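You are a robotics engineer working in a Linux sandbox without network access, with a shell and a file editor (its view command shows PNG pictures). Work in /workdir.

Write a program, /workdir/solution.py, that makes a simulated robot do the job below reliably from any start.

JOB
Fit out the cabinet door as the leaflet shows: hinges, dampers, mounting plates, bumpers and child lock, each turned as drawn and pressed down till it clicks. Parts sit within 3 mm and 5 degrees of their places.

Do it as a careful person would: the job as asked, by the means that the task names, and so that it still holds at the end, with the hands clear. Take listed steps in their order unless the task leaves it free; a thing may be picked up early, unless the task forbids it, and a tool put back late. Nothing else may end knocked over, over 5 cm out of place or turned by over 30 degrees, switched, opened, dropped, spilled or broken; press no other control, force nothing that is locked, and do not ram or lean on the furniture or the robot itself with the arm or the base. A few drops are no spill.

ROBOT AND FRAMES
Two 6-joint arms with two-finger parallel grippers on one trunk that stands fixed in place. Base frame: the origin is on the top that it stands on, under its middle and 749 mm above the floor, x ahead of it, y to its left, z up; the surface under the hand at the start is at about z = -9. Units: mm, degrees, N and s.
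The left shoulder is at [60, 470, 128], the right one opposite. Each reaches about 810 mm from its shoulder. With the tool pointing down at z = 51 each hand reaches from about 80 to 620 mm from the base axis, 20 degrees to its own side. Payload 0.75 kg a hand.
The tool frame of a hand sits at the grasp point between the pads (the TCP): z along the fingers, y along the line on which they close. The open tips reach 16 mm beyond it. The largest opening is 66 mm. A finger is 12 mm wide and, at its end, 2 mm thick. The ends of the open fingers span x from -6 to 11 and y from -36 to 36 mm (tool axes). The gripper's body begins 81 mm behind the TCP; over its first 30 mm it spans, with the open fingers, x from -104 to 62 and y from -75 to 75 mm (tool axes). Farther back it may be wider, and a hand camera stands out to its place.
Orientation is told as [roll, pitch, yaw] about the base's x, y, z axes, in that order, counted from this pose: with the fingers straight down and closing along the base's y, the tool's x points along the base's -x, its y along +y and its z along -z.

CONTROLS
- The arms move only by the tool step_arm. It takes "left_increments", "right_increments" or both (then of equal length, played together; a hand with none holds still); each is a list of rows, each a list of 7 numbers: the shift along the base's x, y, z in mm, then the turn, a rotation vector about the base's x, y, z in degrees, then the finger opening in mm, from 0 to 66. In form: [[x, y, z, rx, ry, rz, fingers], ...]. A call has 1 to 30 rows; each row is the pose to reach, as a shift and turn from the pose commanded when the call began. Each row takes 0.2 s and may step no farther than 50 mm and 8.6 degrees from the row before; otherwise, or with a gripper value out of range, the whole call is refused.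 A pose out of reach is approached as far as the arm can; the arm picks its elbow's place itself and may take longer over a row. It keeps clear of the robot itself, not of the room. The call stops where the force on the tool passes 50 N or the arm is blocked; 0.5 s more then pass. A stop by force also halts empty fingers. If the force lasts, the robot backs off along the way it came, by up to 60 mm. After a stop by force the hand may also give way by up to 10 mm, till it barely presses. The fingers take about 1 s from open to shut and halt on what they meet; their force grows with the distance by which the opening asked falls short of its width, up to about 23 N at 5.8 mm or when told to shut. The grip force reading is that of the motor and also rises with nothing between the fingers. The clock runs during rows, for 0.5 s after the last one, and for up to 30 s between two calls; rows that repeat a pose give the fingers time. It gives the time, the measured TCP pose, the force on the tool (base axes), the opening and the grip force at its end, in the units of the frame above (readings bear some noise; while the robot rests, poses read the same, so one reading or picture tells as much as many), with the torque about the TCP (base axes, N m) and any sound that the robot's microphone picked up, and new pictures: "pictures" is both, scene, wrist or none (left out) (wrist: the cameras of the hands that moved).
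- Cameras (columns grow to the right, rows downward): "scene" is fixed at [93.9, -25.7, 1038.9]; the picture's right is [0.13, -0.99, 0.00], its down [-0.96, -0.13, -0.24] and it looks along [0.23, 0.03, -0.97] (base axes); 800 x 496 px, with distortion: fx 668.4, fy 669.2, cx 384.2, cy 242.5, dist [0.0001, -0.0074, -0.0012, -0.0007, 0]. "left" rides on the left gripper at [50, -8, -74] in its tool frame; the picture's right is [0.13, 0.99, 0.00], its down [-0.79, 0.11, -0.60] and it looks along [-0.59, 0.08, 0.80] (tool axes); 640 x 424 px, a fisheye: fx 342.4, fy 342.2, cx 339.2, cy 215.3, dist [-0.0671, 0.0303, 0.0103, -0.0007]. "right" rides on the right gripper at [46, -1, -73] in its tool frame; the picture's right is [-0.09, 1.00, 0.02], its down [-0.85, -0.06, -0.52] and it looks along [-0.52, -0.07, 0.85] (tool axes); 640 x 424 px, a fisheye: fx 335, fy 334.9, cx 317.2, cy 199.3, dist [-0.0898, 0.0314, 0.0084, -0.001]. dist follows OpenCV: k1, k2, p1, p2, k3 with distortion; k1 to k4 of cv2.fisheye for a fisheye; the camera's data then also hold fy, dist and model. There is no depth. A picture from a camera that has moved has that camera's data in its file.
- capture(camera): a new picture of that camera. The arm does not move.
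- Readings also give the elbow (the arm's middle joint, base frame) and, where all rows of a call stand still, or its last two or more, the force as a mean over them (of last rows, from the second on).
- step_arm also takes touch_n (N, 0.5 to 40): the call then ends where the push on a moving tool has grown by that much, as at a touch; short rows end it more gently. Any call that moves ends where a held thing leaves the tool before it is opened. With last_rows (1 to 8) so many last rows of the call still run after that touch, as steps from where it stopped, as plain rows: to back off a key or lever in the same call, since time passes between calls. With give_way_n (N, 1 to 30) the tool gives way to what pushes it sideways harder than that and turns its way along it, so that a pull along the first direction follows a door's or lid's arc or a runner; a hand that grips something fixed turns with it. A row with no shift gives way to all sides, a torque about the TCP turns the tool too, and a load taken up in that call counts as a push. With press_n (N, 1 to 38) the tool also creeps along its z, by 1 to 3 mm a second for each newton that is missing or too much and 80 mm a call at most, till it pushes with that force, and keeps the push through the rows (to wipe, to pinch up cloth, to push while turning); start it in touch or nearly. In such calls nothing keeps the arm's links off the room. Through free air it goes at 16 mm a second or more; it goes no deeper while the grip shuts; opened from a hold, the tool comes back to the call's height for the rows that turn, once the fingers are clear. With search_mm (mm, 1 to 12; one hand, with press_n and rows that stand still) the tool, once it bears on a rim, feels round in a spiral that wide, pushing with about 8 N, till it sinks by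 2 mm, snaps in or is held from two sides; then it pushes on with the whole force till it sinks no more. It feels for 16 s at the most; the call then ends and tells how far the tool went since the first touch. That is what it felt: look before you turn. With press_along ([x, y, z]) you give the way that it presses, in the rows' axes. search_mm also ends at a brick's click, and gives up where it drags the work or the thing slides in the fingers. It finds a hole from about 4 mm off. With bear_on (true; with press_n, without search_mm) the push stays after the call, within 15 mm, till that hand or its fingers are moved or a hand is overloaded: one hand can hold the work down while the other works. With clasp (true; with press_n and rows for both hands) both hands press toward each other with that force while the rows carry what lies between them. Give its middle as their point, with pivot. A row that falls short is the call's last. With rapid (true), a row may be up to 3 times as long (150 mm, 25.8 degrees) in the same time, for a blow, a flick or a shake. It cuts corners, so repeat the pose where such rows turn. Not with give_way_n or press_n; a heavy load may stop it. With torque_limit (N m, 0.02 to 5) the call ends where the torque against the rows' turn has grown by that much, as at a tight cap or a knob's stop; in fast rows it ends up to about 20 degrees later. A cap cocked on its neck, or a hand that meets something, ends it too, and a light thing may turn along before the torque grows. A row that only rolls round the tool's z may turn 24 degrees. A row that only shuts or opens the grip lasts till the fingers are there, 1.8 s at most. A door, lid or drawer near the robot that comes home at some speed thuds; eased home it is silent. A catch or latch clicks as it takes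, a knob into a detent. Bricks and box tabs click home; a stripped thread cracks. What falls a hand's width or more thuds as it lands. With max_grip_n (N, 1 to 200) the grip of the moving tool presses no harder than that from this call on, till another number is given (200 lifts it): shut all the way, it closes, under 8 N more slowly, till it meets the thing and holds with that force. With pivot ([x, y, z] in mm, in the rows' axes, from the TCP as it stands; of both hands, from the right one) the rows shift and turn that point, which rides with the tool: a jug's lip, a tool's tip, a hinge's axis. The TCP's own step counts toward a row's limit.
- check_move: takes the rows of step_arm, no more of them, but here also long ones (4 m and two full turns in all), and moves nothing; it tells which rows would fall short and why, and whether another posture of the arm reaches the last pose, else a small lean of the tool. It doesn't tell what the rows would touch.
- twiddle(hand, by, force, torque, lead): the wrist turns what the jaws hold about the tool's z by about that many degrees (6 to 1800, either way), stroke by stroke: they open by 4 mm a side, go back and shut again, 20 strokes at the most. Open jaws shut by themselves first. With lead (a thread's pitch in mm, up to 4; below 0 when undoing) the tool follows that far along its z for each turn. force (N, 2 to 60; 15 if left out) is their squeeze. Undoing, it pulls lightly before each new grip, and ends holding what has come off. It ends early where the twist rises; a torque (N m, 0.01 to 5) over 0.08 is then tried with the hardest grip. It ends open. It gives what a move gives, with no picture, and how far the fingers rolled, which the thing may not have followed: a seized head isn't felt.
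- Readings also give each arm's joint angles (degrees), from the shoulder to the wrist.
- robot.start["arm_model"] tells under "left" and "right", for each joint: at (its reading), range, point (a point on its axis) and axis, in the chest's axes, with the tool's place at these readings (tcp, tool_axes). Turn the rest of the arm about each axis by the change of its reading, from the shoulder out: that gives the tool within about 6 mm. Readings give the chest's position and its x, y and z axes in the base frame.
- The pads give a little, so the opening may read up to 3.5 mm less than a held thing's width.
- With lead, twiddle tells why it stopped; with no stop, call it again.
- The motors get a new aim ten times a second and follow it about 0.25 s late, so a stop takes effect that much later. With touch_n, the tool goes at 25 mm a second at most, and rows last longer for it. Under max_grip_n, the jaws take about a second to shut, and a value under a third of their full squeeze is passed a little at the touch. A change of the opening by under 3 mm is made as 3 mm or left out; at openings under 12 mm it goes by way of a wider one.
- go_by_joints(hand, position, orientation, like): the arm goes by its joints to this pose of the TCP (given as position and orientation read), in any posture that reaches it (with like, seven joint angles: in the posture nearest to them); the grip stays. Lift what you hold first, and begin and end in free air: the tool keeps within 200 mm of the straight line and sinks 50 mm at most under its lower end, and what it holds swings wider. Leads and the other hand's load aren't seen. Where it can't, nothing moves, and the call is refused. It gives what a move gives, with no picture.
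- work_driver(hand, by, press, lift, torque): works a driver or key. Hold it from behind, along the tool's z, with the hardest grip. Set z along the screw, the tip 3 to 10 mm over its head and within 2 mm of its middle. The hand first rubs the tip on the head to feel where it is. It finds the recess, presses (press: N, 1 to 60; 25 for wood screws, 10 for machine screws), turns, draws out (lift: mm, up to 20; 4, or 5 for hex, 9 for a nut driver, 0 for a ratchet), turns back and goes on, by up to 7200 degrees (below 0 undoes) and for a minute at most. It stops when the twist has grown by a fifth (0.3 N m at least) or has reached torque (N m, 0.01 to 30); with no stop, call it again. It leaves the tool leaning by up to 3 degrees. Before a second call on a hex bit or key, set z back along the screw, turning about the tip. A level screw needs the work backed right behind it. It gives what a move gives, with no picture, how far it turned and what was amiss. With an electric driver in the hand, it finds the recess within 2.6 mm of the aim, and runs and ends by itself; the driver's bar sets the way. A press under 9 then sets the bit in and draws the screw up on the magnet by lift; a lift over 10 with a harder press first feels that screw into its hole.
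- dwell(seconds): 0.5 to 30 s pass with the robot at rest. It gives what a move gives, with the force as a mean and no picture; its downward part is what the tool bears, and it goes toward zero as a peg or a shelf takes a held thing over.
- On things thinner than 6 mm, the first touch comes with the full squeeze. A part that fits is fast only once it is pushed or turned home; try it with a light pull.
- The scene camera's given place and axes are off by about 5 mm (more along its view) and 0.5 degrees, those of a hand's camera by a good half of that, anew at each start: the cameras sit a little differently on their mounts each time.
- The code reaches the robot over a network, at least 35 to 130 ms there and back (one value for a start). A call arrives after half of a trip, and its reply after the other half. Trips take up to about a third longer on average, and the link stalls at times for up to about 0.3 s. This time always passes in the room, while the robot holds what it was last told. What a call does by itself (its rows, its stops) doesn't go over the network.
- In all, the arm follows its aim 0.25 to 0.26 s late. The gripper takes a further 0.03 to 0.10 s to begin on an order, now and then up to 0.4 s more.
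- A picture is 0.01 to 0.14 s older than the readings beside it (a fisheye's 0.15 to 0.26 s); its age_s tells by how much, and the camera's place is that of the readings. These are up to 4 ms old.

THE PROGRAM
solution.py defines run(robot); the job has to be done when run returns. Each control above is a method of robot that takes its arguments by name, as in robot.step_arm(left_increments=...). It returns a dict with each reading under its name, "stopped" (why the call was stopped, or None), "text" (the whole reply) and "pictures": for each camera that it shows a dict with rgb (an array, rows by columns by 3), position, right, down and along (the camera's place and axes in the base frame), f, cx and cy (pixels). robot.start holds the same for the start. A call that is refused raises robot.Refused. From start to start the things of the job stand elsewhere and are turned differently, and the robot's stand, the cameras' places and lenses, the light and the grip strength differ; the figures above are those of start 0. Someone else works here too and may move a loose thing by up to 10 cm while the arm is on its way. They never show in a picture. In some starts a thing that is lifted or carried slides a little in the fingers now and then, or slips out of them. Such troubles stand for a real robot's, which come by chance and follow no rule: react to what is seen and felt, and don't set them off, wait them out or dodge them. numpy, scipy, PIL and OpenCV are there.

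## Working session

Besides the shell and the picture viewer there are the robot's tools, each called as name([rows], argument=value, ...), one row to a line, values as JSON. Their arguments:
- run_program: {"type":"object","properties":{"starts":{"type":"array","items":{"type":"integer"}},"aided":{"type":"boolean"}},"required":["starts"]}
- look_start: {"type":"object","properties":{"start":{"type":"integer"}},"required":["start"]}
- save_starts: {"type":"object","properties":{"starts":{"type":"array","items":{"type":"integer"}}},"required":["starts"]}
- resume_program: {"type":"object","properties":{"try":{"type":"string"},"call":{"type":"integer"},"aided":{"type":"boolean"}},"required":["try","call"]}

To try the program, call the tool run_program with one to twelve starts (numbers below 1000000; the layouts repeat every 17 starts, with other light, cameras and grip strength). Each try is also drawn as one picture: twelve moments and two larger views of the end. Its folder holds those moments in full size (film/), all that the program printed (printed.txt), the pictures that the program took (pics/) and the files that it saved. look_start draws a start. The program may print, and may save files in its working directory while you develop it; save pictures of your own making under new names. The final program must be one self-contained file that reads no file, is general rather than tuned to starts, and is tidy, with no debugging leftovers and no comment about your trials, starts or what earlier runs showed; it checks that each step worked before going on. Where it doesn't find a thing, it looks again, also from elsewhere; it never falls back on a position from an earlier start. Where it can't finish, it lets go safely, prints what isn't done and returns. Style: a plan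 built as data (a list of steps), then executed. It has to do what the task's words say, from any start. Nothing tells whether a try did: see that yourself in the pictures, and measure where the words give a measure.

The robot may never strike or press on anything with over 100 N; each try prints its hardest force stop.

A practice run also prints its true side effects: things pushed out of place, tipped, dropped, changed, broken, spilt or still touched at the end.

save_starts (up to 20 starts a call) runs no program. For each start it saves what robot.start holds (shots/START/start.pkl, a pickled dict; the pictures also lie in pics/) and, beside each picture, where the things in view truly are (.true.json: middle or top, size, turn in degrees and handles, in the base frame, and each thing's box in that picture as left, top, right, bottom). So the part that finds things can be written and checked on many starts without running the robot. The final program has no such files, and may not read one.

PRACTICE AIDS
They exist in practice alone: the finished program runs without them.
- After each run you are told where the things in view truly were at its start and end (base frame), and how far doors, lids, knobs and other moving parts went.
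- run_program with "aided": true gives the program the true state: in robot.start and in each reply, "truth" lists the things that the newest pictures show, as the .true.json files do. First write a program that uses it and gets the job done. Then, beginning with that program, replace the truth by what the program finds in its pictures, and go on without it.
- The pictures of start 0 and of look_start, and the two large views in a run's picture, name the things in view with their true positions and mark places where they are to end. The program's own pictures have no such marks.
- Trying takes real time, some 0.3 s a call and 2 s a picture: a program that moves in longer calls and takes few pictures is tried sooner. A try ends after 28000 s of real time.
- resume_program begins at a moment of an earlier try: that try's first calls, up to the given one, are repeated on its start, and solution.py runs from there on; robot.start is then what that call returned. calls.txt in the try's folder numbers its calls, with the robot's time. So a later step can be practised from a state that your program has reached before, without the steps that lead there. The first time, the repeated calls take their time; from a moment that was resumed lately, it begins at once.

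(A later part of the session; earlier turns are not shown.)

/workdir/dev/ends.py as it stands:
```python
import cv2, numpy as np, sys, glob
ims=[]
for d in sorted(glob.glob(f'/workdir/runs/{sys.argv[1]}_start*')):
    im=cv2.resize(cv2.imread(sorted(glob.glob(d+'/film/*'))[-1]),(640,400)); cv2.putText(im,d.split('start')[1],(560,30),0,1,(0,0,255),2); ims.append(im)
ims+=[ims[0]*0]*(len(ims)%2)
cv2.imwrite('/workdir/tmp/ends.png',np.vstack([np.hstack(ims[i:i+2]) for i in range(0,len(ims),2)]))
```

```bash
cd /workdir && export OMP_NUM_THREADS=1 OPENBLAS_NUM_THREADS=1 && python dev/ends.py 065 && python - <<'E'
import numpy as np
# order: hinge a,b, damper a,b, plate a,b, bumper a,b, lock
D={404:((398,100,9),[(480,208,49),(509,24,49),(469,206,28),(498,22,28),(506,212,70),(535,28,70),(276,219,21),(320,-51,21),(311,86,36)]),
409:((333,45,3),[(405,-54,39),(236,-31,39),(406,-44,20),(238,-21,20),(401,-78,59),(233,-55,59),(469,120,14),(222,154,14),(344,125,27)]),
410:((272,-39,1),[(170,-123,40),(184,59,40),(181,-124,20),(195,58,20),(145,-121,61),(159,61,61),(362,-180,12),(382,87,12),(358,-46,27)]),
411:((312,41,4),[(226,140,43),(408,131,43),(225,129,23),(407,121,23),(227,165,63),(409,157,63),(175,-52,15),(441,-64,15),(309,-45,30)]),
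412:((320,14,4),[(407,105,41),(414,-70,41),(np.nan,)*3,(404,-70,22),(431,106,61),(439,-69,61),(219,138,15),(230,-118,15),(237,10,29)]),
413:((379,40,3),[(480,136,44),(480,-57,44),(468,136,23),(468,-57,23),(507,136,66),(506,-57,66),(274,181,15),(274,-101,15),(288,40,31)]),
414:((350,85,4),[(431,188,42),(456,8,42),(420,186,22),(445,7,22),(456,191,63),(481,12,63),(233,202,15),(271,-61,15),(265,73,30)]),
415:((345,53,2),[(436,157,42),(453,-34,42),(425,156,21),(442,-35,21),(463,160,64),(480,-31,64),(228,184,13),(253,-96,13),(255,45,29)]),
416:((377,75,4),[(475,-23,45),(284,-27,45),(474,-11,24),(284,-15,24),(475,-49,66),(285,-53,66),(515,182,16),(235,175,16),(375,165,31)]),
417:((333,37,2),[(417,138,40),(437,-42,40),(406,136,20),(426,-43,20),(442,140,61),(462,-39,61),(221,158,13),(250,-105,13),(248,28,27)]),
418:((192,27,9),[(293,98,45),(268,-71,45),(283,100,26),(258,-69,26),(316,95,65),(292,-74,65),(118,164,20),(82,-84,20),(112,38,33)]),
419:((292,24,2),[(391,113,41),(384,-71,41),(380,113,20),(373,-71,20),(417,112,62),(410,-73,62),(197,163,13),(187,-107,13),(205,28,28)])}
Q={}
for s,(d,P) in D.items():
    P=np.array(P,float)-d
    v=(P[1]-P[0])+(P[7]-P[6]); a=np.arctan2(v[1],v[0]); R=np.array([[np.cos(a),np.sin(a),0],[-np.sin(a),np.cos(a),0],[0,0,1]])
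    Q[s]=P@R.T/(np.linalg.norm(P[7]-P[6])/264)
M=np.nanmedian(list(Q.values()),axis=0); print(M.round(1).tolist())
for s,q in Q.items(): print(s,'worst %.1f mm'%np.nanmax(np.linalg.norm(q-M,axis=1)))
E
cmp solution.py runs/065_start419/solution.py && echo "final = tested"; grep -n "open(\|pickle\|imwrite\|truth\|#D\|workdir" solution.py; grep -n "print(" solution.py; sed -n 1,30p solution.py
```

```text
[[-90.0, 94.1, 38.1], [90.5, 93.8, 38.1], [-90.0, 83.2, 18.0], [90.0, 83.1, 18.2], [-89.9, 119.0, 58.8], [90.1, 119.1, 58.8], [-132.0, -98.3, 11.1], [132.0, -98.1, 11.1], [-0.0, -85.1, 25.5]]
404 worst 1.2 mm
409 worst 1.1 mm
410 worst 0.8 mm
411 worst 1.1 mm
412 worst 0.8 mm
413 worst 1.0 mm
414 worst 0.7 mm
415 worst 0.9 mm
416 worst 1.0 mm
417 worst 1.1 mm
418 worst 0.8 mm
419 worst 1.2 mm
final = tested
2344:            print(f"{step.name}: {trouble}")
2351:    print("Not done: " + "; ".join(step.name for step in left) if left else "The door is fitted out.")
import collections
import contextlib
import copy
import functools
import itertools
from dataclasses import dataclass, field, replace
from typing import Callable

import cv2
import numpy as np
from scipy.spatial import ConvexHull
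from scipy.spatial.transform import Rotation

# ---------------------------------------------------------------- geometry

X, Y, Z = np.eye(3)
LEVEL = X + Y


def unit(v):
    return v / np.maximum(np.linalg.norm(v, axis=-1, keepdims=True), 1e-12)


def turn(axis, degrees):
    """Rotation matrix about an axis."""
    return cv2.Rodrigues(np.asarray(axis, float) * np.radians(degrees))[0]


def rotvec(rotation):
    """Rotation vector, in radians."""
```

View /workdir/tmp/ends.png

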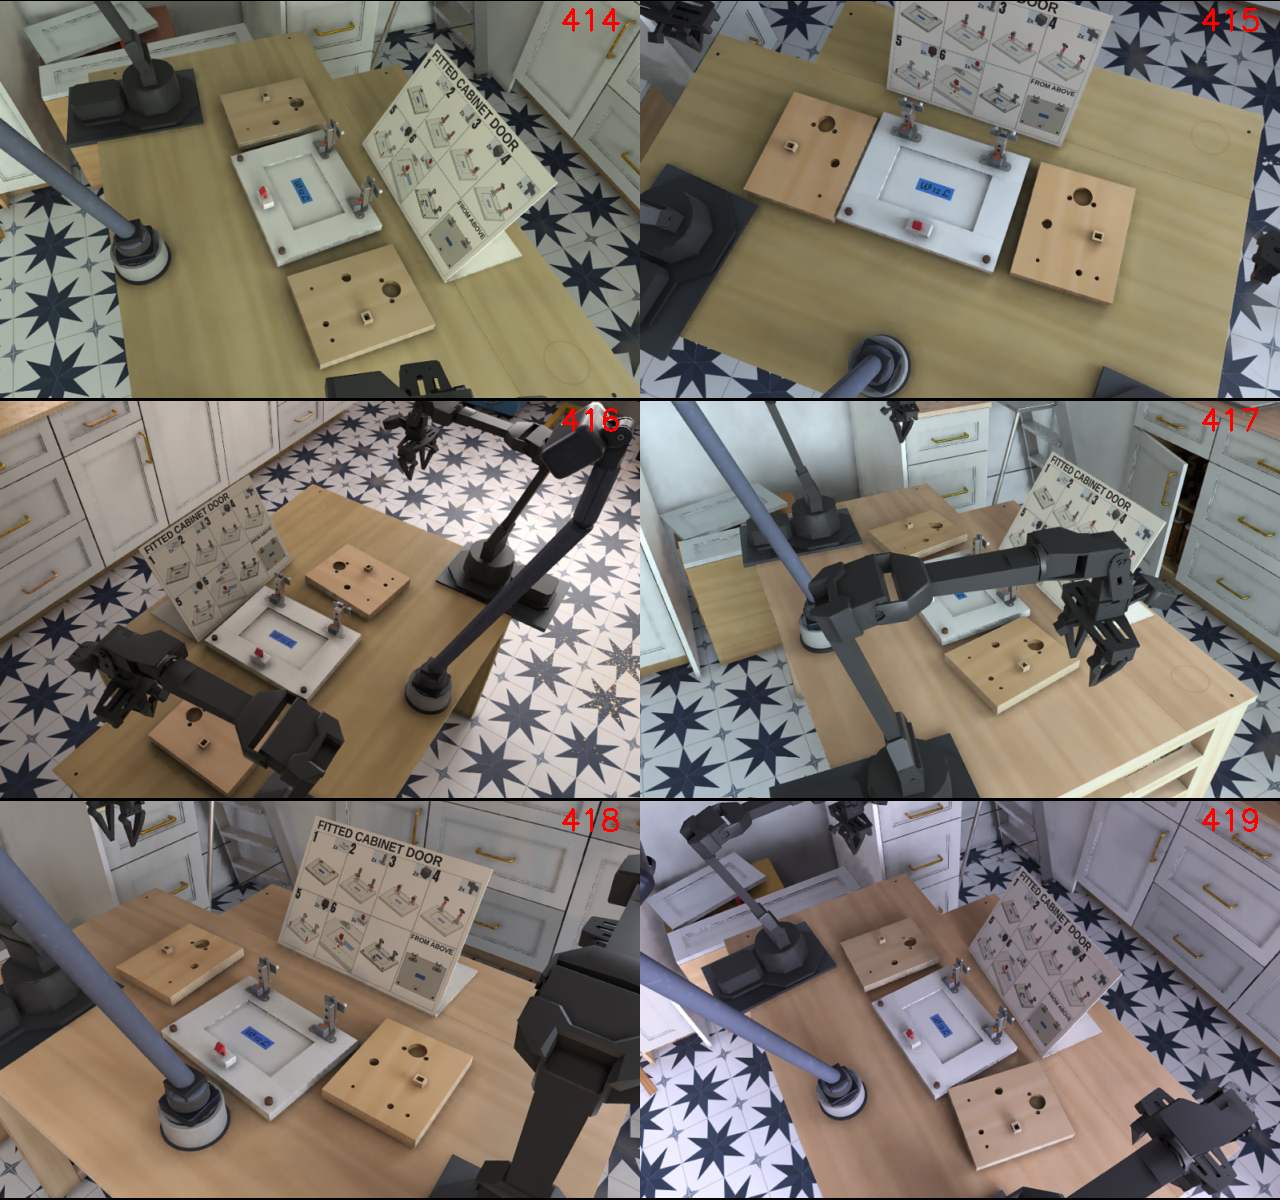

